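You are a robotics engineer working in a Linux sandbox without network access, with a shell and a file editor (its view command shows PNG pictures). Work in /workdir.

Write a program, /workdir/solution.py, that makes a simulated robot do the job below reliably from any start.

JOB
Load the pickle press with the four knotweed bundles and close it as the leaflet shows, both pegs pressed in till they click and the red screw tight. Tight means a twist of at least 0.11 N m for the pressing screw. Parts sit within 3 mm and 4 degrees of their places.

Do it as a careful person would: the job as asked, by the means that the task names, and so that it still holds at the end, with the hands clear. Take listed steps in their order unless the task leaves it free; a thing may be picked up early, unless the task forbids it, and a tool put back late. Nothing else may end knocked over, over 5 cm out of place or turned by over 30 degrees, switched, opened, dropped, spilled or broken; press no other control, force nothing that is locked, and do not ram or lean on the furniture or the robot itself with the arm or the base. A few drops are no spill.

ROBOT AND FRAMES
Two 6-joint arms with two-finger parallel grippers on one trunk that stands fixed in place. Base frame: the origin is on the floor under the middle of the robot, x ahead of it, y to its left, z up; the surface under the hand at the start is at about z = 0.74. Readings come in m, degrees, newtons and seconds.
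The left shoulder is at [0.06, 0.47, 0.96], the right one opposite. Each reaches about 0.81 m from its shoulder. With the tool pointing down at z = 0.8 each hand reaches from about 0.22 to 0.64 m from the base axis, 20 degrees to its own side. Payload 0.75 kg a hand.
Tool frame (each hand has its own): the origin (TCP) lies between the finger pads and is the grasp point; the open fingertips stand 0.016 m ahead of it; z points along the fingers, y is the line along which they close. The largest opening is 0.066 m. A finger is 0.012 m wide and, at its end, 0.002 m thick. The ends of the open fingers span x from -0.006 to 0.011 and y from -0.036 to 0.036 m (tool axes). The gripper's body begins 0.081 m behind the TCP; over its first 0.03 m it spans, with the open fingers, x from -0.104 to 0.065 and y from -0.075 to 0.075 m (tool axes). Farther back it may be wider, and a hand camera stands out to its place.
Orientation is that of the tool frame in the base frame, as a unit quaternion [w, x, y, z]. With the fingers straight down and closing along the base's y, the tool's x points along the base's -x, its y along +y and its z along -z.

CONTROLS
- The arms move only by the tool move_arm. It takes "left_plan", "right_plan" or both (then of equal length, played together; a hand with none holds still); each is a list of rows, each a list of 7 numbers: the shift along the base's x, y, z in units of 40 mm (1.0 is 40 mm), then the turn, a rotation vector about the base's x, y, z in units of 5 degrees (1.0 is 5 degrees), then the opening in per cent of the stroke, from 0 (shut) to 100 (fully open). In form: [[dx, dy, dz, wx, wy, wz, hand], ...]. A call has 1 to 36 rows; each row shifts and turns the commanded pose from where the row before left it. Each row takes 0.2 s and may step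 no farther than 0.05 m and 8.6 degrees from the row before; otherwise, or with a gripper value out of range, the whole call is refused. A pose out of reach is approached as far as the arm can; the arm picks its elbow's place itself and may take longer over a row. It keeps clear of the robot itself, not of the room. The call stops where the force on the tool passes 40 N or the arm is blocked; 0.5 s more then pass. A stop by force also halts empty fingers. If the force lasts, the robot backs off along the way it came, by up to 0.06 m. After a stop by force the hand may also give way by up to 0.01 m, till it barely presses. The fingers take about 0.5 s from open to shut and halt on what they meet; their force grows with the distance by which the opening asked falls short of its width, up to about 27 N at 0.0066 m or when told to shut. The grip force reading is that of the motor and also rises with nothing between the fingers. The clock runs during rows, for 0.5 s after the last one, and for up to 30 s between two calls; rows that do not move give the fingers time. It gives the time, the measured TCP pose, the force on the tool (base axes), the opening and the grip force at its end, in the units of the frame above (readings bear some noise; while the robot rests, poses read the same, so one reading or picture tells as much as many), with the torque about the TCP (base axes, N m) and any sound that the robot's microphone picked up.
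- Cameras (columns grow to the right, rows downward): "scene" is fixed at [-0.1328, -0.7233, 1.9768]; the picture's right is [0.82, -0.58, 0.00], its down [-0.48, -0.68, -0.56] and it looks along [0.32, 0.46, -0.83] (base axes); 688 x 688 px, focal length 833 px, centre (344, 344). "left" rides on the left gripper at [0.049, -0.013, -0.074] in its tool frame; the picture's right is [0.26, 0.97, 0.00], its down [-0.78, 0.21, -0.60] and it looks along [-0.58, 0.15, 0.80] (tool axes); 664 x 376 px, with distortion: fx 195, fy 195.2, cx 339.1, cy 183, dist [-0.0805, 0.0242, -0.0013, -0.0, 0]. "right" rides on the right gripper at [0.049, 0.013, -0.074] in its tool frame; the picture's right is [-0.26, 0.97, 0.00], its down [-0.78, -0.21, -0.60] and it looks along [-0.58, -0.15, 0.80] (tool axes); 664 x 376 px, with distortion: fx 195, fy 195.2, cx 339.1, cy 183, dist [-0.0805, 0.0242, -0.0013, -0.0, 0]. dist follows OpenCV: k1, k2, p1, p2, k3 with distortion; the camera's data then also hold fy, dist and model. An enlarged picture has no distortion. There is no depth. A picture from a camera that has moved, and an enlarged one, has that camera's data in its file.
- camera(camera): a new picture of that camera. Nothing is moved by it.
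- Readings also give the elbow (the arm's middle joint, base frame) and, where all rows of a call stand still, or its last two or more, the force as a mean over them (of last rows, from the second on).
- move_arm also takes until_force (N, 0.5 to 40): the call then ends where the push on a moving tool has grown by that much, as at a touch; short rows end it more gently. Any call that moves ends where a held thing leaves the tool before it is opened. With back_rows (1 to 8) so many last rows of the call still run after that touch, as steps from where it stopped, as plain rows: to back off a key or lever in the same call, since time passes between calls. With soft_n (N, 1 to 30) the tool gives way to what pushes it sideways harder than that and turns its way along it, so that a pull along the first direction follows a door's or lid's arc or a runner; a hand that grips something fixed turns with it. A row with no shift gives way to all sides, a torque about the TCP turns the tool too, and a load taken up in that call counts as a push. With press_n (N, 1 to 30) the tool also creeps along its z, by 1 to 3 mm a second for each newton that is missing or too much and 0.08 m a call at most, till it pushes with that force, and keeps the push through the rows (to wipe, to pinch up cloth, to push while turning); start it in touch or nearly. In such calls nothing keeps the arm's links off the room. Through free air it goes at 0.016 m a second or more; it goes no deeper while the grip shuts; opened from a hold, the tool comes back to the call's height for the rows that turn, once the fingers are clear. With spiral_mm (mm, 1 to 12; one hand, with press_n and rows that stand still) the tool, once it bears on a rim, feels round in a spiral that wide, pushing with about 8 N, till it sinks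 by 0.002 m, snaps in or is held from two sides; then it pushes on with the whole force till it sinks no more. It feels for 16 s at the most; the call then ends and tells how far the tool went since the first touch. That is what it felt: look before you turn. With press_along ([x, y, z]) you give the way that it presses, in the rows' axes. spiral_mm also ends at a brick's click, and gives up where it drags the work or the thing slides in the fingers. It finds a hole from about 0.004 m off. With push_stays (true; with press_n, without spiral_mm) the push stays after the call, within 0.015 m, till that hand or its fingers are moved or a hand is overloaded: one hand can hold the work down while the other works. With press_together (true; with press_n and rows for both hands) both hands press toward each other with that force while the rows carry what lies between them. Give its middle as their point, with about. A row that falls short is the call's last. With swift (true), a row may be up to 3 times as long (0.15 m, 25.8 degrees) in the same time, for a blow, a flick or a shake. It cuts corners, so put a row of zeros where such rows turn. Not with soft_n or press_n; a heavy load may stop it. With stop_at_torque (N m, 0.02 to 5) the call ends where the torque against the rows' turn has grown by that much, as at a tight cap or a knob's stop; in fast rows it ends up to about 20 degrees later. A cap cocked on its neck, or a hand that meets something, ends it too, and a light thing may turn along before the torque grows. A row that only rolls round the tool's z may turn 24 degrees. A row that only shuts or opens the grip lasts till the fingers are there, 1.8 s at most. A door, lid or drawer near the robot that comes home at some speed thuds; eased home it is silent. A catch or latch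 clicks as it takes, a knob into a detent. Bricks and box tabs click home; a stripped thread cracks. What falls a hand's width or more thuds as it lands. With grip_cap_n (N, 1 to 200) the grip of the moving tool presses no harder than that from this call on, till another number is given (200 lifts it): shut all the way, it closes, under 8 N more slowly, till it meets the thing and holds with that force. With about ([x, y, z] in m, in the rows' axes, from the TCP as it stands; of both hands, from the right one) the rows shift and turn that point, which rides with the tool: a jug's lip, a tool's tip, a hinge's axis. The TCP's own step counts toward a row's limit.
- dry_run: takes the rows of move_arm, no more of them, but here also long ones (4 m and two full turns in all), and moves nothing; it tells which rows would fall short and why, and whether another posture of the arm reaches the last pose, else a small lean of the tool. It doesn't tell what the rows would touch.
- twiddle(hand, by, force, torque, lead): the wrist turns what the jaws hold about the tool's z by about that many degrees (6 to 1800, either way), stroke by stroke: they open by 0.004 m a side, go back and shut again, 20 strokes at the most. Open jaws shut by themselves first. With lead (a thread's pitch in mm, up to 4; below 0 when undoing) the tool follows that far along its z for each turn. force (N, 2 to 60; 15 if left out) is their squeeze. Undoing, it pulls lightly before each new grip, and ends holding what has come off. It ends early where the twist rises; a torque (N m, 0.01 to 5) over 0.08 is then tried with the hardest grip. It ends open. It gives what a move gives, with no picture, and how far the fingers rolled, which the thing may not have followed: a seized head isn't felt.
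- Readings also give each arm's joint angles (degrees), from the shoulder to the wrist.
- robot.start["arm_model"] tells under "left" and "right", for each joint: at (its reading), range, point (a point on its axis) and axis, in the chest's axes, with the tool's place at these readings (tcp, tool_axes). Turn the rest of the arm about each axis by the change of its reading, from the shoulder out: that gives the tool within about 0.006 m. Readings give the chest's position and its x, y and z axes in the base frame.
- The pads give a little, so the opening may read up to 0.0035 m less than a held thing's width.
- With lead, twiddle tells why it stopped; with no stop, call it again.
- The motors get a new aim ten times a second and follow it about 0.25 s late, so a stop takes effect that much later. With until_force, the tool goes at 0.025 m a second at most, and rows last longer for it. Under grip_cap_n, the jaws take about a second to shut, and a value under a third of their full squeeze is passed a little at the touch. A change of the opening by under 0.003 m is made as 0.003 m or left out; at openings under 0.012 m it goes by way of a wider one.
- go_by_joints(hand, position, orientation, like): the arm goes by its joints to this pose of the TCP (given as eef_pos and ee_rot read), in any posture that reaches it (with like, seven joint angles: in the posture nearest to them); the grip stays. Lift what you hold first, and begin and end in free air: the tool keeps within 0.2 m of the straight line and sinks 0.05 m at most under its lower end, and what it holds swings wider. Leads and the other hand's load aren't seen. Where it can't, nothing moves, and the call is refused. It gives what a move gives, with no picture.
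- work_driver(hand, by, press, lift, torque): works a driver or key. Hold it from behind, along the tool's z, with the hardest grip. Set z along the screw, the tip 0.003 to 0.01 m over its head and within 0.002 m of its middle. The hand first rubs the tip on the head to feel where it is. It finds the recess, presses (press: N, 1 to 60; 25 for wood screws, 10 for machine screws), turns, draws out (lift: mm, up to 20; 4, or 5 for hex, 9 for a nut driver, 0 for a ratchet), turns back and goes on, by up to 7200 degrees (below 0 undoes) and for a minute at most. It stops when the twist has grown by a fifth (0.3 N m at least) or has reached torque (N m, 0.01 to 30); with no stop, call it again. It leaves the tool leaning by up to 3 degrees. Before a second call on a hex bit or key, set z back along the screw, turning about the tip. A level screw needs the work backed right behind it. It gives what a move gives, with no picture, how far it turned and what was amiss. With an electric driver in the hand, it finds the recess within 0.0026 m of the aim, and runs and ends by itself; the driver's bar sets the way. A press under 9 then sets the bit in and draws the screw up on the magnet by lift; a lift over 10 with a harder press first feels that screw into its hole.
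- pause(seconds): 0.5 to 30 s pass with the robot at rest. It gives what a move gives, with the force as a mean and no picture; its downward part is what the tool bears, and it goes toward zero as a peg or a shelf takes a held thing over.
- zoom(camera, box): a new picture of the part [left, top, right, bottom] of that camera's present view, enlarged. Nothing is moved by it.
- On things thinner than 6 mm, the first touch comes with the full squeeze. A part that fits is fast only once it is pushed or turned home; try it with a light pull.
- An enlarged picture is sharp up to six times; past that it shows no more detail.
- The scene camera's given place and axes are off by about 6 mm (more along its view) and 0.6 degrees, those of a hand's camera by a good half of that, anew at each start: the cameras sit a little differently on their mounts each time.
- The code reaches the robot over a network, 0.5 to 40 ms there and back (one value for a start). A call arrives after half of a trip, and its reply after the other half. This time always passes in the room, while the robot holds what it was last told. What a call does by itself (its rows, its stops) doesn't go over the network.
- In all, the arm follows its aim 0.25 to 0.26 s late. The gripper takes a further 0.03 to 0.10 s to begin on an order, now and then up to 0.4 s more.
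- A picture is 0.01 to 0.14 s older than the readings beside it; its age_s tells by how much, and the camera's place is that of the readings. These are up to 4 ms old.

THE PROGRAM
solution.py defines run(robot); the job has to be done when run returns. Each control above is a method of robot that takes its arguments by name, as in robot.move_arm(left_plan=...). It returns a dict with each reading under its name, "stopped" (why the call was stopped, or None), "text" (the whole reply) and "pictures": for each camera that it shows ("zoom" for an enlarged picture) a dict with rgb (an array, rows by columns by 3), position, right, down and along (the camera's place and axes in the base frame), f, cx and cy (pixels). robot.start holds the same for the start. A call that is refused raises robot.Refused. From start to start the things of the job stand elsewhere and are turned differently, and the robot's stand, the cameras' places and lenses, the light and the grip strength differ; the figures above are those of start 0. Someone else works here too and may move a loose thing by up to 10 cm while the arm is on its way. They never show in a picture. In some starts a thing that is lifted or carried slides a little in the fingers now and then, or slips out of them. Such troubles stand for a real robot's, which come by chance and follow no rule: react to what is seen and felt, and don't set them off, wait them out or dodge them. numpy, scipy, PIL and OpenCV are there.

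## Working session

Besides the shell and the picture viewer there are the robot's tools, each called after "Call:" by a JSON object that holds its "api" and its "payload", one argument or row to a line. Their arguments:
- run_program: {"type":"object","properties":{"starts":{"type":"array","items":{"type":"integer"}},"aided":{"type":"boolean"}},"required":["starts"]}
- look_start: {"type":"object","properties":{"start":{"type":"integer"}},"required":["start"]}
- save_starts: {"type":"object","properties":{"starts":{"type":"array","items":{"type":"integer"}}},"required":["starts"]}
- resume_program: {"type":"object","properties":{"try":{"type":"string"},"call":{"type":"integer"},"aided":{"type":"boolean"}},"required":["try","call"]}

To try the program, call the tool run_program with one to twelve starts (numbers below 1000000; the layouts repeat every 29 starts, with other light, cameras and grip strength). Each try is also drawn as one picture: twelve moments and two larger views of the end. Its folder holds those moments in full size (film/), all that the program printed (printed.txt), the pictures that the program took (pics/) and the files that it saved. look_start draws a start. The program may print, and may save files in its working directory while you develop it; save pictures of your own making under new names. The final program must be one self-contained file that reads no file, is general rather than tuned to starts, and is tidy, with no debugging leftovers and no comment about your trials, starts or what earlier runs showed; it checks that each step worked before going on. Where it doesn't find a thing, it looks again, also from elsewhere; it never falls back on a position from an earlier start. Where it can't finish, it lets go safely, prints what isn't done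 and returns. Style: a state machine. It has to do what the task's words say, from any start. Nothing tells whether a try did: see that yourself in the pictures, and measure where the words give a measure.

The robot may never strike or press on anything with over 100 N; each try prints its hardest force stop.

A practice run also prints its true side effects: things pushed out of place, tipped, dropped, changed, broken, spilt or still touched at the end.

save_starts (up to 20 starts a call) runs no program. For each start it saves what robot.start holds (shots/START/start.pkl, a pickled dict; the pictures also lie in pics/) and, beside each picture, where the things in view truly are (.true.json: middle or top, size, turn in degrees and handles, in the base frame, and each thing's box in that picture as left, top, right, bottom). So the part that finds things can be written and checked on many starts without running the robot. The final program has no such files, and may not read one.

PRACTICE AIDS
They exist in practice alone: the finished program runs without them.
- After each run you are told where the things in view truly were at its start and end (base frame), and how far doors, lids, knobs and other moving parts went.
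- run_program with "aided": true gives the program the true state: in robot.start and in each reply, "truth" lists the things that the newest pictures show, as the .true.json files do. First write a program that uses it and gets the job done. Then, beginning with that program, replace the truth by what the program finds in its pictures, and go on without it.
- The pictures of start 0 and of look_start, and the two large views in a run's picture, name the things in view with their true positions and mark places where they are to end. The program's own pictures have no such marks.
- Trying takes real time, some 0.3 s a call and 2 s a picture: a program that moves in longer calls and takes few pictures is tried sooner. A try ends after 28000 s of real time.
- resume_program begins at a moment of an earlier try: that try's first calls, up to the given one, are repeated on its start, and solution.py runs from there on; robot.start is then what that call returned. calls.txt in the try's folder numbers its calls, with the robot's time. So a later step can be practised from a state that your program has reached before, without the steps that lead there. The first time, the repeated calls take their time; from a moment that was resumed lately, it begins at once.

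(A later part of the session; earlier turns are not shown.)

```bash
cd /workdir; cat src/e_map.py src/f_eyes.py
```

```text
# ---------------------------------------------------------------- cameras and the map of the table

class Thing:
    """Something on the table. Its pose is relative to its carrier (a hand or another thing) if it has one."""

    def __init__(self, name, shape):
        self.name, self.shape = name, shape
        self.carrier, self.local = None, None
        self.last_seen, self.misses = None, []

    @property
    def pose(self):
        return self.local if self.carrier is None else self.carrier.pose @ self.local

    @property
    def known(self):
        return self.local is not None and (self.carrier is None or self.carrier.known)

    @property
    def root(self):
        """The hand or loose thing with which it moves."""
        return self if self.carrier is None else getattr(self.carrier, "root", self.carrier)


class Camera:
    """A camera whose readings are off by `local`: a turn about, and a shift of, the frame that it rides on."""

    known, carrier = True, None

    def __init__(self, robot, name, read):
        self.robot, self.name, self.read = robot, name, read
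        self.lens = robot.start["pictures"][name]
        self.size = np.array(self.lens["rgb"].shape[1::-1])
        self.mount = inverse(read) @ camera_pose(self.lens)
        self.local = np.eye(4)

    def true(self, read):
        return pose(self.local[:3, :3] @ read[:3, :3], read[:3, 3] + self.local[:3, 3])

    def as_read(self, poses):
        out = moved(poses, -self.local[:3, 3])
        out[..., :3, :3] = self.local[:3, :3].T @ out[..., :3, :3]
        return out

    @property
    def pose(self):
        return self.true(self.read)

    def drift(self):
        """Covariance by which its error may have changed since this was last asked."""
        return np.zeros((6, 6))

    def track(self, place):
        """Take in the place that a picture gives for the camera."""

    def box_around(self, points):
        """The part of the plain picture that shows these points, or None."""
        seen = apply(inverse(self.pose @ self.mount), points)
        rays = seen[:, :2] / np.maximum(seen[:, 2:], 0.01)
        square = np.minimum((rays ** 2).sum(1, keepdims=True), 3.0)
        first, second = self.lens.get("dist", (0, 0))[:2]
        pixels = rays * (1 + first * square + second * square ** 2) * self.lens["f"] + (self.lens["cx"], self.lens["cy"])
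        low, high = np.clip(pixels.min(0) - 3, 0, self.size), np.clip(pixels.max(0) + 3, 0, self.size)
        if (high - low).min() < 6:
            return None
        half = np.maximum(high - low, self.size / 6) / 2
        middle = np.clip((low + high) / 2, half, self.size - half)
        return np.r_[middle - half, middle + half]

    def view(self, box=None):
        box = np.r_[0, 0, self.size] if box is None else box
        picture = self.robot.zoom(camera=self.name, box=[int(round(side)) for side in box])["pictures"]["zoom"]
        self.track(camera_pose(picture))
        return View.of(picture, self.pose @ self.mount)

    def wide_view(self):
        """The whole view at twice the plain picture's sharpness, pieced together from its quarters."""
        half = self.size // 2
        quarters = [self.view(np.r_[half * (i, j), half * (i + 1, j + 1)]) for j in (0, 1) for i in (0, 1)]
        whole = self.view()
        focal, centre, size = 2 * whole.focal, 2 * whole.centre + 0.5, 2 * whole.size
        rgb = cv2.resize(whole.rgb, size, interpolation=cv2.INTER_CUBIC)
        for part in quarters:
            scale = focal / part.focal
            placing = np.column_stack([scale * np.eye(2), centre - scale * part.centre])
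            cv2.warpAffine(part.rgb, placing, size, rgb, cv2.INTER_LINEAR, cv2.BORDER_TRANSPARENT)
        return View(rgb, focal, centre, whole.camera)

    def mask(self, view, held=False):
        """Hide from a view what the robot itself covers."""


class Hand(Camera):
    """An arm's gripper with its camera. Its pose is that of the tool."""

    def __init__(self, robot, side):
        self.arm = Arm(robot, side)
        super().__init__(robot, side, self.arm.tool)
        self.load, self.grasp = None, None
        self.last_posture = self.arm.posture
        self.pictured_reply, self.read_mount = None, None

    @property
    def read(self):
        return self.arm.tool

    @read.setter
    def read(self, tool):
        self.arm.tool, self.arm.posture = tool, self.arm.postures(tool)

    def track(self, place):
        """The arm creeps at rest; follow that from the first picture after its last move."""
        if self.pictured_reply is not self.arm.reply:
            self.pictured_reply, self.read_mount = self.arm.reply, inverse(self.read) @ place
        self.read = place @ inverse(self.read_mount)

    def drift(self):
        change = np.nan_to_num(norm((self.arm.posture - self.last_posture) * [1, 1, 1, 1, 1, 0.4]))
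        self.last_posture = self.arm.posture
        return spread(min(0.07 * change, 6.0), min(0.016 * change, 1.4))

    def load_points(self):
        """Points on what it holds, in the tool frame."""
        return apply(self.load.local, self.load.shape.skin) if self.load else np.zeros((0, 3))

    def obstacles(self, tool):
        """The shapes and poses of the hand and its arm when the tool is at a pose."""
        elbow, wrist = self.arm.joints(self.arm.postures(self.as_read(tool)))
        ends = (wrist, self.arm.shoulder) if np.isfinite(elbow).all() else ()
        return [(hand_shape(self.arm.width), tool)] + [(LIMB, pose(align(X, elbow - end), end)) for end in ends]

    def burden(self, tool):
        return [(self.load.shape, tool @ self.load.local)] if self.load else []

    def mask(self, view, held=False):
        view.hide(fingers(self.arm.width, margin=0.7) + finger_roots(self.arm.width), self.pose)
        if self.load and not held:
            shape = self.load.shape
            view.hide([grown(piece, min(0.025 * shape.radius, 2 * MM)) for piece in shape.solids], self.load.pose)

    def calibrate(self):
        """Find where the camera really sits on the hand from the outline of the fingers."""
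        tool, doubt, worst = np.eye(4), spread(3.5, 0.35), 1.0
        for opening in (Arm.OPEN, 0.03):
            width = self.arm.grip(opening)
            tips = Shape(-WHITE, fingers(width, (0, 30)))
            view = self.view(self.box_around(apply(self.pose, block(20, 500 * width + 20, (-14, 24)))))
            view.camera = self.mount
            heights = [shift(z=z) for z in range(-9, 10)]
            guess = Sweep(view, tips, 0.7 * MM, 0.1).peaks(heights, (X, Y), 10 * MM, points=90)[0][1]
            guess = guess if opening == Arm.OPEN else tool
            view.hide(fingers(width, (29, 64), 1.5), guess)
            fit = Fit(view, tips, tool, doubt, guess)
            tool, doubt, worst = fit.pose, fit.covariance, min(worst, fit.match)
        self.mount = inverse(tool) @ self.mount
        return worst > 0.65


class Map:
    """Keeps the things' poses and the cameras' errors in step with one another (a Kalman filter).

    Each has six numbers in the state: the twist by which its local pose may be off, in its carrier's axes.
    """

    def __init__(self, cameras, things):
        self.slots = {item: slice(6 * i, 6 * i + 6) for i, item in enumerate([*cameras, *things])}
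        self.covariance = np.zeros((6 * len(self.slots),) * 2)
        for camera in cameras:
            self.loosen(camera, spread(6, 3.5) if isinstance(camera, Hand) else spread(9, 0.7))

    @staticmethod
    def _axes(carrier):
        return np.eye(6) if carrier is None else np.kron(np.eye(2), carrier.pose[:3, :3])

    def loosen(self, item, covariance):
        axes = self._axes(item.carrier)
        self.covariance[self.slots[item], self.slots[item]] += axes.T @ covariance @ axes

    def _riding(self, item, point):
        """How the state moves a frame at point that is fixed to item."""
        rows = np.zeros((6, len(self.covariance)))
        while item is not None:
            lever = np.eye(6)
            lever[:3, 3:] = np.cross(np.eye(3), point - item.pose[:3, 3]).T
            rows[:, self.slots[item]] = lever @ self._axes(item.carrier)
            item = item.carrier
        return rows

    def enter(self, thing, at, covariance, beside=None, carrier=None):
        """Put a thing on the map, loose or with a carrier; beside names what its pose was reckoned from."""
        slot = self.slots[thing]
        rows = self._axes(carrier).T @ (self._riding(beside, at[:3, 3]) - self._riding(carrier, at[:3, 3]))
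        shared = rows @ self.covariance
        own = shared @ rows.T
        self.covariance[slot], self.covariance[:, slot] = shared, shared.T
        self.covariance[slot, slot] = own
        thing.carrier, thing.local = carrier, at if carrier is None else inverse(carrier.pose) @ at
        self.loosen(thing, covariance)

    @staticmethod
    def forget(thing):
        thing.last_seen, thing.carrier, thing.local = thing.pose, None, None

    def height_doubt(self, camera):
        """What a camera's error adds to the covariance of a guess that a thing lies flat at some height."""
        self.loosen(camera, camera.drift())
        own = self.covariance[self.slots[camera], self.slots[camera]]
        return np.diag(np.diag(own) * [0, 0, 2, 1, 1, 0])

    def doubt(self, camera, thing):
        """Covariance of a thing's pose as seen from a camera, and the rows that give it."""
        for item in (camera, thing.root):
            if isinstance(item, Hand):
                self.loosen(item, item.drift())
        point = thing.pose[:3, 3]
        rows = self._riding(thing, point) - self._riding(camera, point)
        ray = point - (camera.pose @ camera.mount)[:3, 3]
        ragged = thing.shape.ragged
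        flaws = spread(0.15 + 1.0 * norm(ray), 0.3 + ragged * np.array([45, 45, 5]), pose(align(UP, ray)))
        flaws[:3, :3] += np.outer(ray, ray) * (0.003 + 0.4 * MM / thing.shape.radius + ragged) ** 2
        return rows @ self.covariance @ rows.T + flaws, rows

    def absorb(self, fit, prior, rows):
        gain = self.covariance @ rows.T @ np.linalg.inv(prior)
        self._correct(gain @ fit.twist, gain @ (prior - fit.covariance) @ gain.T)

    def touch(self, thing, height):
        """Take in that a thing was felt to be at a height."""
        shared = self.covariance @ self._riding(thing, thing.pose[:3, 3])[2]
        gain = shared / (self._riding(thing, thing.pose[:3, 3])[2] @ shared + MM ** 2)
        self._correct(gain * (height - thing.pose[2, 3]), np.outer(gain, shared))

    def _correct(self, change, learnt):
        self.covariance -= learnt
        self.covariance = (self.covariance + self.covariance.T) / 2
        for item, slot in self.slots.items():
            if item.local is not None:
                item.local = nudged(item.local, change[slot])


# ---------------------------------------------------------------- finding things

WORK_AREA = np.array([[0.16, -0.68], [0.9, 0.72]])
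LEAST_MARKED = {TUB: 0.6, GRID: 0.7, PLATE: 0.45, LID: 0.6, BUNDLE: 0.45}


class Eyes:
    """Takes pictures of things and keeps the map up to date."""

    def __init__(self, cameras, things):
        self.cameras, self.things = cameras, things
        self.map = Map(cameras, things)

    def support(self, points):
        """Height of the table or board under each point."""
        heights = np.full(len(points), TABLE)
        for board in self.things:
            if board.shape in BOARDS and board.known:
                over = (abs(apply(inverse(board.pose), points)[:, :2]) < board.shape.boxes[0, 1, :2]).all(1)
                heights[over] = BOARD_TOP
        return heights

    def resting(self, shape, at, level=True):
        """The pose of a thing that lies about there, and the covariance of that guess."""
        heights = np.array([TABLE])
        if shape not in (*BOARDS, LEAFLET):
            heights = self.support(apply(at, grown(shape.points, 3 * MM)))
        at = moved(at, UP * (heights.mean() + shape.rest[2, 3] - at[2, 3]))
        lean = 6 if shape.radius < 0.06 else 2.5
        if level and np.ptp(heights) == 0:
            return at, spread((60, 60, 0.6), (0.4, 0.4, 30)) + spread(0, (0, 0, 7 * (shape is SCREW)), at)
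        return at, spread((60, 60, 5), (lean, lean, 30))

    def _clear(self, camera, view, thing):
        """Mark in a view what may stand in front of a thing."""
        camera.mask(view, held=thing is not None and thing.carrier is camera)
        view.blockers = [(other.pose, other.shape.opaque) for other in self.things
                         if other.known and other is not thing and other.shape not in BOARDS
                         and other.carrier is not camera]
        view.blockers += [(at, shape.boxes) for shape, at in self._robot_parts(camera)]
        return view

    def _robot_parts(self, camera):
        """The shapes and poses of the parts of the robot that may come between a camera and the table."""
        return [(ROBOT_BODY, np.eye(4))] + [part for hand in self.cameras if isinstance(hand, Hand) and hand is not camera
                                            for part in hand.obstacles(hand.pose)]

    def picture(self, camera, thing, poses, margin):
        """A close view that shows a thing at any of some poses and a margin (m) round it, or None."""
        points = apply(np.array(poses), thing.shape.bounds).reshape(-1, 1, 3)
        box = camera.box_around((points + margin * np.array([X, -X, Y, -Y])).reshape(-1, 3))
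        if box is None:
            return None
        view = camera.view(box)
        distance = norm(poses[0][:3, 3] - view.camera[:3, 3])
        return self._clear(camera, view.coarser(distance / thing.shape.grain), thing)

    @staticmethod
    def seek(view, shape, poses, span, axes=(X, Y)):
        """The pose that suits a view best, among some poses shifted by up to span along two axes."""
        distance = norm(poses[0][:3, 3] - view.camera[:3, 3])
        step = max(span / 12, 2 * distance / view.focal)
        return Sweep(view, shape.guises[0], step, distance).peaks(poses, axes, span)[0][1]

    def scatter(self, view, shape, expected, prior):
        """A few poses that suit a view, out of many that are spread over a prior."""
        ray = unit(expected[:3, 3] - view.camera[:3, 3])
        twists = np.random.default_rng(0).multivariate_normal(np.zeros(6), 2 * prior, (3, 16))
        twists[..., :3] = (twists[..., :3] @ ray)[..., None] * ray
        span = np.clip(3 * np.sqrt(np.linalg.eigvalsh(prior[:3, :3])[-1]), 6 * MM, 0.04)
        return [self.seek(view, shape, [nudged(expected, twist) for twist in group], span, align(UP, ray).T[:2])
                for group in twists]

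    def measure(self, camera, thing, expected, prior, span, swing):
        """Fit a thing in a close picture, seeking it within span (m) and swing (degrees) on the level."""
        shape = thing.shape
        count = int(np.radians(swing) * shape.radius / max(span / 6, 2 * MM))
        poses = [turned(expected, UP, angle) for angle in np.linspace(-swing, swing, 2 * count + 3)[1:-1]]
        view = self.picture(camera, thing, poses, max(span + 2 * MM, 8 * MM + 0.15 * shape.radius))
        return view and Fit.best(view, shape, expected, prior, (None, self.seek(view, shape, poses, span)))

    @staticmethod
    def convincing(fit, shape):
        return fit is not None and fit.merit() >= shape.fair - 0.23 and fit.shown >= 0.06 and fit.surprise < 6

    def _astray(self, view, thing, prior):
        """How far a thing may have slid or tipped unnoticed, and where a view suggests that it is then."""
        shape, at = thing.shape, thing.pose
        if isinstance(thing.carrier, Hand):
            tool, swivel = thing.carrier.pose, shape in (PLATE, LID)
            pinch, slide = tool @ shift(2.6, 0, 10), 4 + 0.1 * norm(thing.local[:3, 3]) / MM
            poses = [pinch @ spin(Y, pitch) @ inverse(pinch) @ at @ spin(UP, yaw)
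                     for pitch in range(-18, 19, 6) for yaw in (range(-20, 21, 5) if swivel else [0])]
            return (spread((slide, 0.6, slide), (1.5, 8, 1.5), tool) + spread(0, (0, 0, 8 * swivel), at),
                    [self.seek(view, shape, group, 9 * MM, tool[:3, ::2].T[:2]) for group in (poses, [at])])
        if thing.carrier and shape is SCREW:
            return spread(3, (3, 3, 40)), [self.seek(view, shape, [turned(at, UP, yaw) for yaw in range(-90, 90, 6)], 8 * MM)]
        doubt = spread((4, 4, 5), (4, 4, 4))
        return doubt, self.scatter(view, shape, at, prior + doubt)

    def observe(self, camera, thing, firm=False):
        """Look for a thing where the map has it, or unless firm, near there. Corrects the map; tells if it is there."""
        shape = thing.shape
        for _ in range(2):
            prior, rows = self.map.doubt(camera, thing)
            span = np.clip(3 * np.sqrt(np.linalg.eigvalsh(prior[:2, :2])[-1]), 3 * MM, 0.05)
            swing = np.clip(3 * np.degrees(np.sqrt(prior[5, 5])), 1, 25)
            fit = self.measure(camera, thing, thing.pose, prior, span, swing)
            if fit is None:
                return False
            if fit.match < shape.fair and thing.carrier is not camera:
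                guesses = self.scatter(fit.view, shape, thing.pose, prior)
                fit = max(fit, Fit.best(fit.view, shape, thing.pose, prior, guesses), key=Fit.merit)
            if (fit.match < shape.fair or fit.surprise > 3.5) and not firm:
                doubt, guesses = self._astray(fit.view, thing, prior)
                other = Fit.best(fit.view, shape, thing.pose, prior + doubt, [fit.pose, *guesses])
                gain = other.merit() - fit.merit() + 0.1 * (fit.surprise > 3.5)
                seated = isinstance(thing.carrier, Thing) and shape in (GRID, PLATE)
                if gain > 0.4 * (1 - shape.fair) + 0.03 + 0.07 * seated and other.match > shape.fair - 0.1:
                    self.map.loosen(thing, doubt)
                    fit, prior = other, prior + doubt
            if not self.convincing(fit, shape):
                return False
            self.map.absorb(fit, prior, rows)
            if span < 0.4 * shape.radius:
                break
        return True

    def pinpoint(self, hand, thing, point):
        """Bring a hand's camera into step with the part of a thing round a point. Tells whether that is there."""
        box = hand.box_around(point + block(24, 24, 12))
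        if box is None:
            return False
        view = hand.view(box)
        ray = point - view.camera[:3, 3]
        view = self._clear(hand, view.coarser(norm(ray) / (0.17 * MM)), thing)
        self.map.loosen(hand, spread((1.2, 1.2, 0.2), 0, pose(align(UP, ray))))
        prior, rows = self.map.doubt(hand, thing)
        fit = Fit(view, thing.shape, thing.pose, prior)
        if fit.match > 0.6:
            self.map.absorb(fit, prior, rows)
        return fit.match > 0.6

    def _sketch(self, hand, thing=None):
        """An empty view from a hand, with what would be in its way."""
        blank = np.zeros((*hand.size[::-1] // 2, 3), np.uint8)
        return self._clear(hand, View(blank, hand.lens["f"] / 2.1, hand.size / 4, hand.pose @ hand.mount), thing)

    def shares(self, hand, tools, thing, at, blockers=()):
        """How much of a thing's outline at a pose a hand would see from each of some tool poses."""
        view, shares = self._sketch(hand, thing), []
        view.blockers += [(place, shape.opaque) for shape, place in blockers]
        for tool in tools:
            view.camera = tool @ hand.mount
            shown, whole = (len(view.outline(thing.shape, at, 3, whole)[0]) for whole in (False, True))
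            shares.append(min(shown / max(whole, 1), 0.92))
        return np.array(shares)

    def chances(self, hand, tools, spots):
        """How likely a hand is to notice a small thing at each of some spots, from each of some tool poses."""
        view = self._sketch(hand)
        view.hidden = cv2.dilate(view.hidden, np.ones((15, 15), np.uint8))
        view.blockers = [(thing.pose, thing.shape.boxes) for thing in self.things
                         if thing.known and thing.shape in (TUB, LIDDED_TUB, LEAFLET)]
        chances = np.zeros((len(tools), len(spots)))
        for row, tool in zip(chances, tools):
            view.camera = tool @ hand.mount
            shown = np.flatnonzero(view.inside(view.project(spots), 10))
            x, y = view.project(spots[shown]).astype(int).T
            shown = shown[(view.hidden[y, x] == 0) & ~view.blocked(spots[shown])]
            row[shown] = np.clip((0.47 - norm(spots[shown] - view.camera[:3, 3])) / 0.14, 0, 1)
        return chances

    def candidates(self, view, shape, area):
        """Likely poses (score, pose) of a shape lying within an area, the best first."""
        eye = view.camera[:3, 3]
        cell = np.clip(0.3 * (eye[2] - TABLE), 0.06, 0.36)
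        step = max(2 * MM, shape.radius / (36 if shape is TUB else 22))
        yaws = np.arange(0, shape.period, min(np.degrees(2 * step / shape.radius), 12))
        counts = np.ceil((area[1] - area[0]) / cell).astype(int)
        half = (area[1] - area[0]) / counts / 2
        sweeps, found, clutter = {}, [], 0.8 * (shape is PEG)
        for index in np.ndindex(*counts):
            middle = np.r_[area[0] + (2 * np.array(index) + 1) * half, TABLE + 4 * MM]
            seen = apply(inverse(view.camera), middle)
            if seen[2] < 0.04 or not view.inside(view.pixels(seen), -cell * view.focal / seen[2] / 2):
                continue
            band = round(2 * np.log2(seen[2]))
            if band not in sweeps:
                sweeps[band] = Sweep(view, shape, step, 2 ** (band / 2))
            poses = [moved(spin(UP, yaw) @ shape.rest, middle) for yaw in yaws]
            found += sweeps[band].peaks(poses, (X, Y), half.max(), 6, 24 if shape.radius < 0.06 else 48, clutter)
        return sorted((peak for peak in found if peak[0] > 0.28 - 0.13 * clutter), key=lambda peak: -peak[0])

    def _taken(self, shape, at):
        """Whether a pose lies off the table or where something else is; the leaflet faces the robot from the back."""
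        boards, border = shape in BOARDS, min(0.7 * shape.radius, 0.12)
        if (at[:2, 3] < WORK_AREA[0] + border).any() or (at[:2, 3] > WORK_AREA[1] - border).any():
            return True
        if shape is LEAFLET and (at[0, 3] < WORK_AREA[:, 0].mean() - 0.04 or at[0, 2] > -0.6):
            return True
        return any(box_distance(other.pose, other.shape.boxes, at[:3, 3])
                   < (60 if boards else 9 if other.shape is shape else 2) * MM
                   for other in self.things if other.known and (other.shape in BOARDS) == boards)

    def examine(self, camera, thing, at):
        """Take a close look at a candidate. Tells how much better than fair it suits, the fit, and if it lies level."""
        shape = thing.shape
        expected, prior = self.resting(shape, at)
        fit = self.measure(camera, thing, expected, prior + self.map.height_doubt(camera),
                           8 * MM + 0.13 * shape.radius, 20 if shape.radius < 0.06 else 4)
        if fit is None:
            return -np.inf, None, True
        options = [(fit, True)]
        for level, flip in [(False, 0)] + [(True, 180)] * (shape is PRESS_BOARD):
            guess = turned(fit.pose, UP, flip)
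            expected, prior = self.resting(shape, guess, level)
            options.append((Fit.best(fit.view, shape, expected, prior + self.map.height_doubt(camera), [guess]), level))
        return max(((fit.match - shape.fair - 0.5 * max(0.8 - fit.shown, 0) - 0.07 * (not level) - (fit.surprise > 6)
                     - 0.6 * max(LEAST_MARKED.get(shape, 0) - fit.marked, 0), fit, level) for fit, level in options),
                   key=lambda verdict: verdict[0])

    def adopt(self, camera, thing, fit, level):
        """Put a thing on the map where a fit has it."""
        shape, found = thing.shape, fit.pose
        if shape.period == 180 and thing.last_seen is not None and found[:3, 0] @ thing.last_seen[:3, 0] < 0:
            found = found @ spin(UP, 180)
        flat = moved(spin(UP, yaw_of(found)) @ shape.rest, found[:3, 3])
        self.map.enter(thing, *self.resting(shape, flat, level))
        prior, rows = self.map.doubt(camera, thing)
        self.map.absorb(Fit.best(fit.view, shape, thing.pose, prior, [found]), prior, rows)

    def search(self, camera, things, area, leniency=0.1):
        """Look over an area for things whose places are not known. Tells whether all were found."""
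        for twin in self.things:
            if isinstance(camera, Hand) and twin.known and not twin.carrier and any(
                    twin.shape is thing.shape for thing in things):
                self.observe(camera, twin, firm=True)
        view = camera.wide_view()
        camera.mask(view)
        for shape, at in self._robot_parts(camera):
            view.hide(shape.solids, at)
        for shape in dict.fromkeys(thing.shape for thing in things):
            missing = [thing for thing in things if thing.shape is shape and not thing.known]
            for other in self.things:
                if missing and other.known and other.shape not in BOARDS:
                    view.hide(other.shape.solids if other.shape in (LEAFLET, BUNDLE) else other.shape.blocks, other.pose)
            tried, doubtful = [], []
            for _, at in self.candidates(view, shape, area) if missing else []:
                if self._taken(shape, at) or any(norm(at[:3, 3] - spot) < 0.015 for spot in tried):
                    continue
                tried.append(at[:3, 3])
                quality, fit, level = self.examine(camera, missing[0], at)
                if quality > 0.04 and not self._taken(shape, fit.pose):
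                    self.adopt(camera, missing.pop(0), fit, level)
                elif quality > -leniency:
                    doubtful.append((quality, fit, level))
                if not missing or len(tried) >= (9 if shape.radius < 0.06 else 6):
                    break
            for _, fit, level in sorted(doubtful, key=lambda verdict: -verdict[0]):
                if missing and not self._taken(shape, fit.pose):
                    self.adopt(camera, missing.pop(0), fit, level)
        return all(thing.known for thing in things)
```

```bash
cd /workdir; cat src/g_planner.py; cat src/d_arm.py
```

```text
# ---------------------------------------------------------------- grasps and ways

DOWN = spin(Y, 180)


class Grasp:
    """A way to hold a shape: the tool's pose in the shape's frame, the width held and the opening to come with.

    The fingers pinch at spot (mm), back mm from their tips. They start out pointing down on the resting shape
    and closing along y; yaw turns them, roll tips them sideways and lean swings them about their closing line.
    snap is the roll that is added as the shape turns its faces to the closing fingers, askew the yaw that is undone.
    freed is the opening with which to let go, if less than that to come with.
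    cost tells how ill the grasp suits fitting the thing into the press.
    """

    def __init__(self, spot, back, width, opening, yaw=0, lean=0, roll=0, snap=0, freed=np.inf, askew=0, cost=0.0,
                 rest=np.eye(4)):
        def tool(turned_by, rolled_by):
            return (pose(rest[:3, :3].T) @ shift(*spot) @ spin(UP, turned_by) @ DOWN @ spin(X, rolled_by)
                    @ spin(Y, lean) @ shift(-2.6, 0, back - 16))

        self.tool = tool(yaw + askew, roll)
        self.snap = self.tool @ inverse(tool(yaw, roll + snap))
        self.width, self.opening, self.freed = width * MM, opening * MM, min(freed, opening) * MM
        self.askew, self.cost = abs(askew), cost
        self.yaw, self.lean, self.roll = yaw, lean, roll

    def narrowed(self):
        """This grasp for tight places: less wide open and less deep."""
        other = copy(self)
        other.tool, other.opening = backed(self.tool, 1.5), min(self.opening, self.width + 4.5 * MM)
        other.freed = min(self.freed, other.opening)
        return other


def flat_grasps(spot, back, width, opening, yaws):
    return [Grasp(spot, back, width, opening, yaw, lean) for yaw in yaws for lean in range(-45, 46, 9)]


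def knob_grasps(height, width):
    """On a round knob. With the fingers closing lengthwise the camera sees both ends of the tub."""
    return [Grasp((0, 0, height), 6, width, width + 18, yaw, lean, cost=1.5 * np.cos(np.radians(yaw)) ** 2)
            for yaw in range(0, 360, 30) for lean in range(-45, 46, 9)]


def bundle_grasps(back, play):
    """Across the middle, tipped sideways onto the flats; or upright, in the middle or off it."""
    grasps = []
    for yaw in (90, -90):
        for lean in range(-48, 49, 8):
            grasps += [Grasp((0, 0, 0), back, 27.3, 27.3 + play, yaw, lean, 23 * side, 6 * side, 31.5, cost=1)
                       for side in (-1, 1)]
            grasps += [Grasp((0, y, 0), max(back + 1, 3), 29, 29 + 1.5 * play, yaw, lean, freed=34, cost=abs(y) / 30)
                       for y in (-30, 0, 30)]
    return grasps


def lying_grasps(spot, back, width, opening, yaw, leans=range(-48, 49, 8), rolls=(0,), fitting=False):
    """On a lying peg or screw, both ways round. One for fitting leans over the head and has the camera on the stem."""
    return [Grasp(spot, back, width, opening, yaw + flip, lean * way, roll, rest=PEG.rest,
                  cost=((lean - 38) / 20) ** 2 if fitting and way == 1 and lean >= 16 else np.inf)
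            for flip, way in ((0, 1), (180, -1)) for lean in leans for roll in rolls]


def askew_grasps(spots, back, width, opening, yaws, askews, rest=np.eye(4)):
    """For things that are out of the other grasps' reach: leaning far over, and not square to the thing."""
    return [Grasp(spot, back, width, opening, yaw, lean, askew=askew, rest=rest)
            for spot in spots for yaw in yaws for askew in askews for lean in range(-60, 61, 12)]


GRASPS = {
    TUB: [grasp for y in (-52, 52) for grasp in flat_grasps((0, y, 58), 12, 4, 26, (0, 180))],
    GRID: flat_grasps((0, 0, 19), 8, 12, 32, (90, -90)),
    PLATE: knob_grasps(14.5, 28),
    LID: knob_grasps(19.5, 38),
    BUNDLE: bundle_grasps(4, 8),
    PEG: (lying_grasps((0, -1.5, 0), 4, 20, 33, -90, rolls=(-18, 0, 18), fitting=True)
          + lying_grasps((0, 7.9, 0), 4, 30.8, 43, 0)
          + lying_grasps((0, 16, 0), 3.5, 8.9, 19, -90, range(-48, 1, 8))),
    SCREW: (lying_grasps((0, -0.6, 0), 5, 56, 66, -90, fitting=True)
            + lying_grasps((0, 15.3, 0), 5, 48.6, 62, 0)
            + lying_grasps((0, 24, 0), 5, 14.4, 27, -90, range(-48, 17, 8))
            + lying_grasps((21.5, -0.6, 0), 5, 15.8, 29, 0, range(0, 49, 8))
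            + lying_grasps((-21.5, -0.6, 0), 5, 15.8, 29, 180, range(0, 49, 8))),
}
BAY_GRASPS = bundle_grasps(0, 4.5)
RESCUE_GRASPS = {
    TUB: [grasp for x in (-82, 82) for y in (-32, 32) for grasp in flat_grasps((x, y, 58), 12, 4, 26, (90, -90))],
    GRID: flat_grasps((0, 0, 19), 8, 40, 56, (0, 180)),
    PLATE: askew_grasps([(0, 0, 14.5)], 6, 28, 46, range(0, 360, 30), [0]),
    LID: askew_grasps([(0, 0, 19.5)], 6, 38, 56, range(0, 360, 30), [0]),
    BUNDLE: askew_grasps([(0, y, 0) for y in (-28, 0, 28)], 5, 29, 62, (90, -90), (-40, -20, 0, 20, 40)),
    PEG: askew_grasps([(0, 0, 0)], 4, 20, 40, (90, -90), (-40, -20, 0, 20, 40), PEG.rest),
    SCREW: askew_grasps([(0, 24, 0)], 5, 14.4, 40, (90, -90), (-40, -20, 0, 20, 40), SCREW.rest),
}
HAND_POINTS = np.vstack([lattice(piece, 22 * MM) for piece in HAND_BODY])
BODY_MARGIN = 5 * MM


@lru_cache(maxsize=64)
def finger_points(opening):
    pieces = [piece.reshape(2, 2, 2, 3).swapaxes(0, 2) for piece in fingers(opening, (0, 24))]
    coarse = [piece.reshape(2, 2, 2, 3) for piece in fingers(opening, (24, 56))] + finger_roots(opening)
    return np.vstack([lattice(piece, 6 * MM) for piece in pieces] + [lattice(piece, 12 * MM) for piece in coarse])


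def stalk_distance(at, points):
    """Distance from points to a bundle."""
    x, y, z = abs(apply(inverse(at), points)).T
    return np.max([np.maximum(0.866 * x + 0.5 * z, z) - 13.7 * MM, np.hypot(x, z) - 15 * MM, y - 45 * MM], axis=0)


class Room:
    """What the hands have to keep clear of: the table and some shapes at their poses."""

    def __init__(self, obstacles):
        self.obstacles = obstacles

    def distance(self, points):
        """The least distance of each set of points (the last but one axis) from anything."""
        nearest = points[..., 2] - TABLE
        for shape, at in self.obstacles:
            close = norm(points - at[:3, 3]) < shape.radius + 0.04
            if close.any():
                found = (stalk_distance(at, points[close]) if shape is BUNDLE
                         else box_distance(at, shape.boxes, points[close]))
                nearest[close] = np.minimum(nearest[close], found)
        return nearest.min(-1)

    def leeway(self, points):
        """The least distance of each set of points from anything but the boards' decks, as seen from above."""
        corner, cell = np.array([-0.2, -1.0]), 2 * MM
        plan = np.ones((1000, 700), np.uint8)
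        for shape, at in self.obstacles:
            for piece in shape.blocks[shape in BOARDS:]:
                cv2.fillConvexPoly(plan, cv2.convexHull(np.int32((apply(at, piece)[:, :2] - corner) / cell)), 0)
        x, y = np.moveaxis(np.int32((points[..., :2] - corner) / cell), -1, 0)
        return cell * cv2.distanceTransform(plan, cv2.DIST_L2, 5)[y, x].min(-1)

    def clearance(self, tools, opening, load=np.zeros((0, 3))):
        """The least gap at each of some tool poses; load holds the points of a held thing in the tool frame."""
        points = np.vstack([finger_points(opening), load])
        gaps = np.minimum(self.distance(apply(tools, points)), self.distance(apply(tools, HAND_POINTS)) - BODY_MARGIN)
        for shape, at in self.obstacles:
            close = (gaps < 15 * MM) & (norm(tools[:, :3, 3] - at[:3, 3]) < shape.radius + 0.04)
            if shape in (TUB, GRID) and close.any():
                brims = (apply(at, shape.brims) - tools[close, None, :3, 3]) @ tools[close, :3, :3]
                gaps[close] = np.minimum(gaps[close], finger_distance(brims, opening).min(1))
        return gaps


def backed(tools, mm):
    return tools @ shift(z=-mm)


def raised(tools, mm):
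    return moved(tools, UP * mm * MM)


def strain(hand, tools, lift=30):
    """How awkward some tool poses and the ways to them are for an arm; infinite where it cannot do them."""
    postures = hand.arm.postures(hand.as_read(np.stack([tools, backed(tools, 45), raised(tools, lift)])))
    slack = hand.arm.slack(postures).min(0)
    swing = np.nan_to_num(np.ptp(postures, axis=0).max(-1), nan=99)
    bend = np.nan_to_num(postures[..., 2].min(0))
    cost = (3 * np.exp(-np.maximum(slack, 0) / 8) + 8 * np.exp(-bend / 18)
            + (angle_between(tools[..., :3, 2], -UP) / 45) ** 2)
    return np.where((slack > 0) & (swing < 45), cost, np.inf)


def crowding(gaps):
    return np.where(gaps > -1.5 * MM, 2 * np.exp(-np.maximum(gaps, -2 * MM) / (2.5 * MM)), np.inf)


def pick_cost(room, tool, grasp):
    return crowding(room.clearance(np.array([backed(tool, mm) for mm in (0, 10, 25)]), grasp.opening).min())


def place_cost(room, tool, grasp):
    held = room.clearance(np.array([raised(tool, mm) for mm in (0, 15, 35)]), grasp.width)
    freed = room.clearance(np.array([backed(tool, mm) for mm in (0, 12, 30)]), grasp.freed)
    return 2.5 * crowding(min(held.min(), freed.min()))


class Plan:
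    """One hand takes a thing with a grasp and puts it at one of some goals, given by its index."""

    def __init__(self, hand, grasp, choice, cost):
        self.hand, self.grasp, self.choice, self.cost = hand, grasp, choice, cost


def cheapest(bounds, extra, limit=400):
    """The index with the least sum of a cheap bound and a dear extra cost, and that sum."""
    best, least = None, np.inf
    for flat in np.argsort(bounds, axis=None)[:limit]:
        index = np.unravel_index(flat, bounds.shape)
        if not bounds[index] < least - 0.1:
            break
        cost = bounds[index] + extra(*index)
        if cost < least:
            best, least = index, cost
    return best, least


class Planner:
    """Weighs the ways to move a shape about a room. Tables of costs have a row per hand and a column per grasp."""

    def __init__(self, room, hands, grasps):
        self.room, self.hands, self.grasps = room, hands, grasps
        self.tools = np.array([grasp.tool for grasp in grasps])
        self.misfits = np.array([grasp.cost for grasp in grasps])

    def strains(self, poses, lift=30):
        return np.array([strain(hand, poses[..., None, :, :] @ self.tools, lift) for hand in self.hands])

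    def pick_cost(self, at, g):
        return pick_cost(self.room, at @ self.tools[g], self.grasps[g])

    def place_cost(self, at, g):
        return place_cost(self.room, at @ self.tools[g], self.grasps[g])

    def takes(self, thing):
        """The costs of taking a thing from where it lies; grasps like those that missed it cost more."""
        costs = self.strains(thing.pose)
        for g in np.flatnonzero(np.isfinite(costs).any(0)):
            costs[:, g] += self.pick_cost(thing.pose, g)
        for hand, missed in thing.misses:
            apart = np.array([gap(missed, thing.pose @ tool) for tool in self.tools]) / [20 * MM, 25]
            costs[self.hands.index(hand)] += 3 * np.exp(-norm(apart) ** 2) + 0.5 * (apart[:, 0] < 2)
        return costs

    def puts(self, goals, lift, surcharges):
        """The least costs of putting it at one of the goals, and which goal that is."""
        bounds = self.strains(goals, lift) + self.misfits + np.reshape(surcharges, (-1, 1))
        costs = np.full((len(self.hands), len(self.grasps)), np.inf)
        choices = np.zeros(costs.shape, int)
        crowded = lru_cache(maxsize=None)(lambda goal, g: self.place_cost(goals[goal], g))
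        for h, g in np.ndindex(costs.shape):
            index, costs[h, g] = cheapest(bounds[h, :, g], lambda goal: crowded(goal, g))
            choices[h, g] = index[0] if index else 0
        return costs, choices

    def direct(self, takes, puts):
        costs = takes + puts[0]
        h, g = np.unravel_index(costs.argmin(), costs.shape)
        return Plan(self.hands[h], self.grasps[g], puts[1][h, g], costs[h, g])

    def relay(self, takes, puts, stages, stranded):
        """The plan to set the shape down at a stage from which it goes on best, or else at the least stranded cost."""
        strains, legs = self.strains(stages), {}
        bounds = (strains + takes[:, None]).min((0, 2)) + np.minimum((strains + puts[0][:, None]).min((0, 2)), stranded)

        def excess(s):
            legs[s], first = cheapest(strains[:, s] + takes, lambda _, g: self.place_cost(stages[s], g), 12)
            second = cheapest(strains[:, s] + puts[0], lambda _, g: self.pick_cost(stages[s], g), 12)[1]
            return first + min(second, stranded[s]) - bounds[s]

        index, cost = cheapest(bounds, excess, 60)
        if index is None:
            return Plan(None, None, None, np.inf)
        h, g = legs[index[0]]
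        return Plan(self.hands[h], self.grasps[g], index[0], cost)


def free_way(room, hand, target):
    """Postures that lead a hand to a target pose clear of everything, as low as that allows."""
    arm, load = hand.arm, hand.load_points()
    start, goal = arm.goal, arm.postures(hand.as_read(target))
    if arm.slack(goal) < -5:
        raise Setback(f"the {arm.side} arm cannot reach there")
    ends = arm.poses(np.array([start, goal]))
    opening = max(arm.width, arm.opening)
    gaps = room.clearance(np.array([hand.true(end) for end in ends]), opening, load)
    inward = unit((arm.shoulder - ends[:, :3, 3]) * [1, 1, 0])
    detours = [(lift, pull) for lift in (0, 0.025, 0.05, 0.09, 0.15) for pull in (0, 0.06, 0.14, -0.05)]
    narrow = []
    for lift, pull in [(None, 0), *detours]:
        corners = [start, goal]
        if lift is not None:
            rise = ends[:, 2, 3].max() + lift - ends[:, 2, 3]
            corners[1:1] = arm.postures(moved(ends, rise[:, None] * UP + pull * inward))
            if arm.slack(np.array(corners[1:3])).min() < -5:
                continue
        path = np.vstack([np.linspace(a, b, int((abs(b - a) * [3, 3, 2, 1, 1, 0.7]).max() / 7) + 2)
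                          for a, b in zip(corners, corners[1:])])
        tools = arm.poses(path)
        needed = (gaps - 2 * MM + 0.25 * norm(tools[:, None, :3, 3] - ends[:, :3, 3])).min(1)
        needed = np.minimum(needed, 30 * MM if hand.load else 20 * MM)
        found = room.clearance(np.array([hand.true(tool) for tool in tools]), opening, load)
        if (found >= needed).all():
            return corners[1:]
        if (found >= np.minimum(needed, np.clip(gaps.min() - 2 * MM, 4 * MM, 10 * MM))).all():
            narrow.append((np.maximum(needed - found, 0).sum(), corners[1:]))
    if not narrow:
        raise Setback(f"the {arm.side} hand has no free way")
    return min(narrow, key=lambda way: way[0])[1]


# ---------------------------------------------------------------- arms

class Setback(Exception):
    """A step did not go as planned."""


class Slide(Setback):
    """A held thing has moved in the fingers, so that its way has to be planned anew."""


class Arm:
    """One arm. Postures are (waist, upper arm's rise, elbow bend, forearm roll, wrist pitch, wrist roll) in degrees.

    All poses here are in terms of the arm's readings. Its joints are soft and stick, so each is aimed past its
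    goal by what it sags and by the band of its friction, on the side towards which it moves.
    """

    UPPER_ARM, FOREARM, HAND = 0.3059, 0.300, 0.1997
    OPEN = 0.066
    LOWEST = np.array([-170, 14, 22, -165, 14, -170])
    HIGHEST = np.array([170, 170, 158, 165, 120, 170])
    BANDS = np.array([0.15, 0.65, 0.35, 0.15, 0.2, 0.2])
    LEAST_TRAVEL = np.array([0.35, 0.5, 0.5, 0.5, 0.5, 0.5])
    STIFFNESS = np.radians([103, 270, 225, 43, 115, 10])  # N m for each degree that a joint trails its aim
    WEIGHTS = np.array([6.5, 2.5, 2.5])  # N, as if borne at the elbow, the wrist and the TCP

    def __init__(self, robot, side):
        self.robot, self.side = robot, side
        self.shoulder = np.add(robot.start["chest position"], robot.start["arm_model"][side]["point"][1])
        self.trim, self.heard = np.zeros(6), ""
        self.note(robot.start)
        self.opening, self.trouble = self.width, None
        self.resync()

    def postures(self, poses):
        """Postures for tool poses; not a number where a pose is out of reach."""
        across, along = poses[..., :3, 0], poses[..., :3, 2]
        wrist = poses[..., :3, 3] - self.HAND * along - self.shoulder
        reach, upper, fore = norm(wrist), self.UPPER_ARM, self.FOREARM
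        with np.errstate(invalid="ignore"):
            rise = np.arcsin(wrist[..., 2] / reach)
            up = rise + np.arccos((reach ** 2 + upper ** 2 - fore ** 2) / (2 * reach * upper))
            down = rise - np.arccos((reach ** 2 + fore ** 2 - upper ** 2) / (2 * reach * fore))
        waist = np.arctan2(wrist[..., 1], wrist[..., 0])
        ahead, left, above = self._forearm_axes(waist, down)
        roll = np.arctan2((along * left).sum(-1), -(along * above).sum(-1))
        pitch = np.arccos(np.clip((along * ahead).sum(-1), -1, 1))
        hinge = np.cos(roll)[..., None] * left + np.sin(roll)[..., None] * above
        twist = np.arctan2((across * hinge).sum(-1), -(across * np.cross(along, hinge)).sum(-1))
        return np.degrees(np.stack([waist, up, up - down, roll, pitch, twist], -1))

    @staticmethod
    def _forearm_axes(waist, rise):
        ahead = np.stack([np.cos(rise) * np.cos(waist), np.cos(rise) * np.sin(waist), np.sin(rise)], -1)
        left = np.stack([-np.sin(waist), np.cos(waist), 0 * waist], -1)
        return ahead, left, np.cross(ahead, left)

    def joints(self, postures):
        """Places of the elbow and the wrist."""
        waist, up, bend = np.moveaxis(np.radians(postures)[..., :3], -1, 0)
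        elbow = self.shoulder + self.UPPER_ARM * self._forearm_axes(waist, up)[0]
        return elbow, elbow + self.FOREARM * self._forearm_axes(waist, up - bend)[0]

    def poses(self, postures):
        waist, up, bend, roll, pitch, twist = np.moveaxis(np.radians(postures), -1, 0)
        ahead, left, above = self._forearm_axes(waist, up - bend)
        roll, pitch, twist = roll[..., None], pitch[..., None], twist[..., None]
        hinge = np.cos(roll) * left + np.sin(roll) * above
        along = np.cos(pitch) * ahead + np.sin(pitch) * np.cross(hinge, ahead)
        across = np.sin(twist) * hinge - np.cos(twist) * np.cross(along, hinge)
        out = np.zeros(np.shape(waist) + (4, 4))
        out[..., :3, :] = np.stack([across, np.cross(along, across), along,
                                    self.joints(postures)[1] + self.HAND * along], -1)
        out[..., 3, 3] = 1
        return out

    def slack(self, postures):
        """Degrees left to the nearest joint limit; negative where a posture is not to be had."""
        return np.nan_to_num(np.minimum(postures - self.LOWEST, self.HIGHEST - postures).min(-1), nan=-99)

    def note(self, reply):
        w, x, y, z = reply[self.side + "_ee_rot"]
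        self.tool = pose(Rotation.from_quat([x, y, z, w]).as_matrix(), reply[self.side + "_eef_pos"])
        self.posture = self.postures(self.tool)
        self.width = reply[self.side + "_width"]
        self.force = np.array(reply[self.side + "_ft_force"])
        self.moment = np.array(reply[self.side + "_moment"])
        self.heard += str(reply.get("heard") or "")
        self.reply = reply

    def _aim_for(self, posture):
        nearby = posture + 0.1 * np.eye(7, 6)
        energy = self.WEIGHTS @ np.array([*self.joints(nearby), self.poses(nearby)[:, :3, 3]])[..., 2]
        sag = (energy[:6] - energy[6]) / np.radians(0.1) / self.STIFFNESS
        return posture + sag + self.trim + self.sides * self.BANDS

    def resync(self):
        """Ask for the pose in which the arm stands, since the robot may have another one in mind."""
        self.commanded, self.aim, self.goal, self.sides = self.tool, self.posture, self.posture, np.zeros(6)
        aim = self._aim_for(self.goal)
        asked = self.poses(aim)
        with suppress(self.robot.Refused):
            self.note(self.robot.go_by_joints(
                hand=self.side, position=asked[:3, 3].tolist(), like=self.reply[self.side + "_joint angles"],
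                orientation=np.roll(Rotation.from_matrix(asked[:3, :3]).as_quat(), 1).tolist()))
            self.commanded, self.aim = asked, aim

    def _row(self, target):
        """The row from the commanded pose to target, in the steps to which the robot rounds."""
        step = twist_to(self.commanded, target)
        metres, degrees = np.round(step[:3], 4), np.round(np.degrees(step[3:]), 1)
        self.commanded = nudged(self.commanded, np.r_[metres, np.radians(degrees)])
        return [*(metres / 0.04).tolist(), *(degrees / 5).tolist(),
                float(np.clip(100 * self.opening / self.OPEN, 0, 100))]

    def _play(self, rows, **guards):
        for first in range(0, len(rows), 36):
            self.note(self.robot.move_arm(**{self.side + "_plan": rows[first:first + 36]}, **guards))
            self.trouble = self.reply["stopped"] or ("out of reach" if "out of reach" in self.reply["text"] else None)
            if self.trouble or "press_n" in guards:
                self.resync()
            if self.trouble:
                return False
        return True

    def follow(self, path, pace=0.03, **guards):
        """Go through postures, at most pace metres a row. Tells whether it got through unstopped."""
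        aims = [self.aim]
        for posture in path:
            self.sides = np.where(abs(posture - self.goal) > 0.03, np.sign(posture - self.goal), self.sides)
            self.goal = np.array(posture)
            aim = self._aim_for(self.goal)
            between = self.poses(np.linspace(aims[-1], aim, 9))
            distance, angle = 8 * np.max([gap(a, b) for a, b in zip(between, between[1:])], axis=0)
            count = int(max(distance / pace, angle / 6, abs(aim - aims[-1]).max() / 8)) + 1
            aims += list(np.linspace(aims[-1], aim, count + 1)[1:])
        self.aim = aims[-1]
        return self._play([self._row(target) for target in self.poses(np.array(aims[1:]))], **guards)

    def straight(self, start, target, step=0.015):
        """Postures along a straight line, slowing down towards its end."""
        distance, angle = gap(start, target)
        count = int(max(distance / step, angle / 4)) + 1
        shares = np.r_[np.arange(1, count), count - np.array([0.5, 0.2, 0.05, 0, 0])] / count
        path = self.postures(np.array([blend(start, target, share) for share in shares]))
        if self.slack(path).min() < -5:
            raise Setback(f"the {self.side} arm cannot follow the way")
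        return list(path)

    def line(self, target, **guards):
        return self.follow(self.straight(self.poses(self.goal), target), **guards)

    def stroke(self, start, target, **guards):
        """Go to start and from there straight to target, with every joint freed from where it stuck."""
        way = self.postures(start) - self.postures(target)
        wind_up = np.where(way < -0.05, -1, 1) * np.maximum(self.LEAST_TRAVEL - abs(way), 0)
        lead_in = self.straight(self.poses(self.goal), start)[:-5] + [self.postures(start) + wind_up] * 2
        return self.follow(lead_in + self.straight(start, target), **guards)

    def settle(self, start, target, within=0.7 * MM, tries=5):
        """Repeat a stroke through free air, trimming its aim till the readings agree with the target."""
        for attempt in range(tries):
            if not self.stroke(start, target):
                return False
            if norm(self.lag()) > 9 * MM:
                self.trouble = "something is in its way"
                return False
            if norm(self.lag() * [1, 1, 0.5]) < within and gap(self.tool, target)[1] < 1:
                break
            self.trim = np.clip(self.trim + (self.goal - self.posture) * (0.6 if attempt else 0.8), -1.2, 1.2)
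        return True

    def push(self, at, forces):
        """Bear on what the tool touches at a pose with some forces (N) in turn."""
        posture = self.postures(at)
        levers = (self.poses(posture + 0.1 * np.eye(6))[:, :3, 3] - at[:3, 3]) / np.radians(0.1)
        return self.follow(np.repeat(posture + forces @ levers.T / self.STIFFNESS, 2, 0))

    def feel(self, way, force, radius):
        """Press along a way, feeling round in a spiral (radius in mm) for a place to sink in."""
        self._play([self._row(self.commanded)] * 2, press_n=force, spiral_mm=radius, press_along=way.tolist())

    def twist(self, axis, degrees, advance, torque):
        """Turn about and advance (m) along an axis, given as a pose, in one go. Tells whether the torque was met."""
        start = inverse(axis) @ self.commanded
        shares = np.linspace(0, 1, int(np.ceil(degrees / 5)) + 1)[1:]
        self._play([self._row(axis @ moved(spin(UP, share * degrees), share * advance * UP) @ start)
                    for share in shares], stop_at_torque=torque)
        self.resync()
        if self.trouble and "torque" not in self.trouble:
            raise Setback(f"the {self.side} arm was held back: {self.trouble}")
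        return bool(self.trouble)

    def lag(self):
        """How far the tool is held back from the pose last asked for."""
        return self.poses(self.goal)[:3, 3] - self.tool[:3, 3]

    def grip(self, opening):
        self.opening = min(opening, self.OPEN)
        self._play([self._row(self.commanded)] * 2)
        return self.width
```

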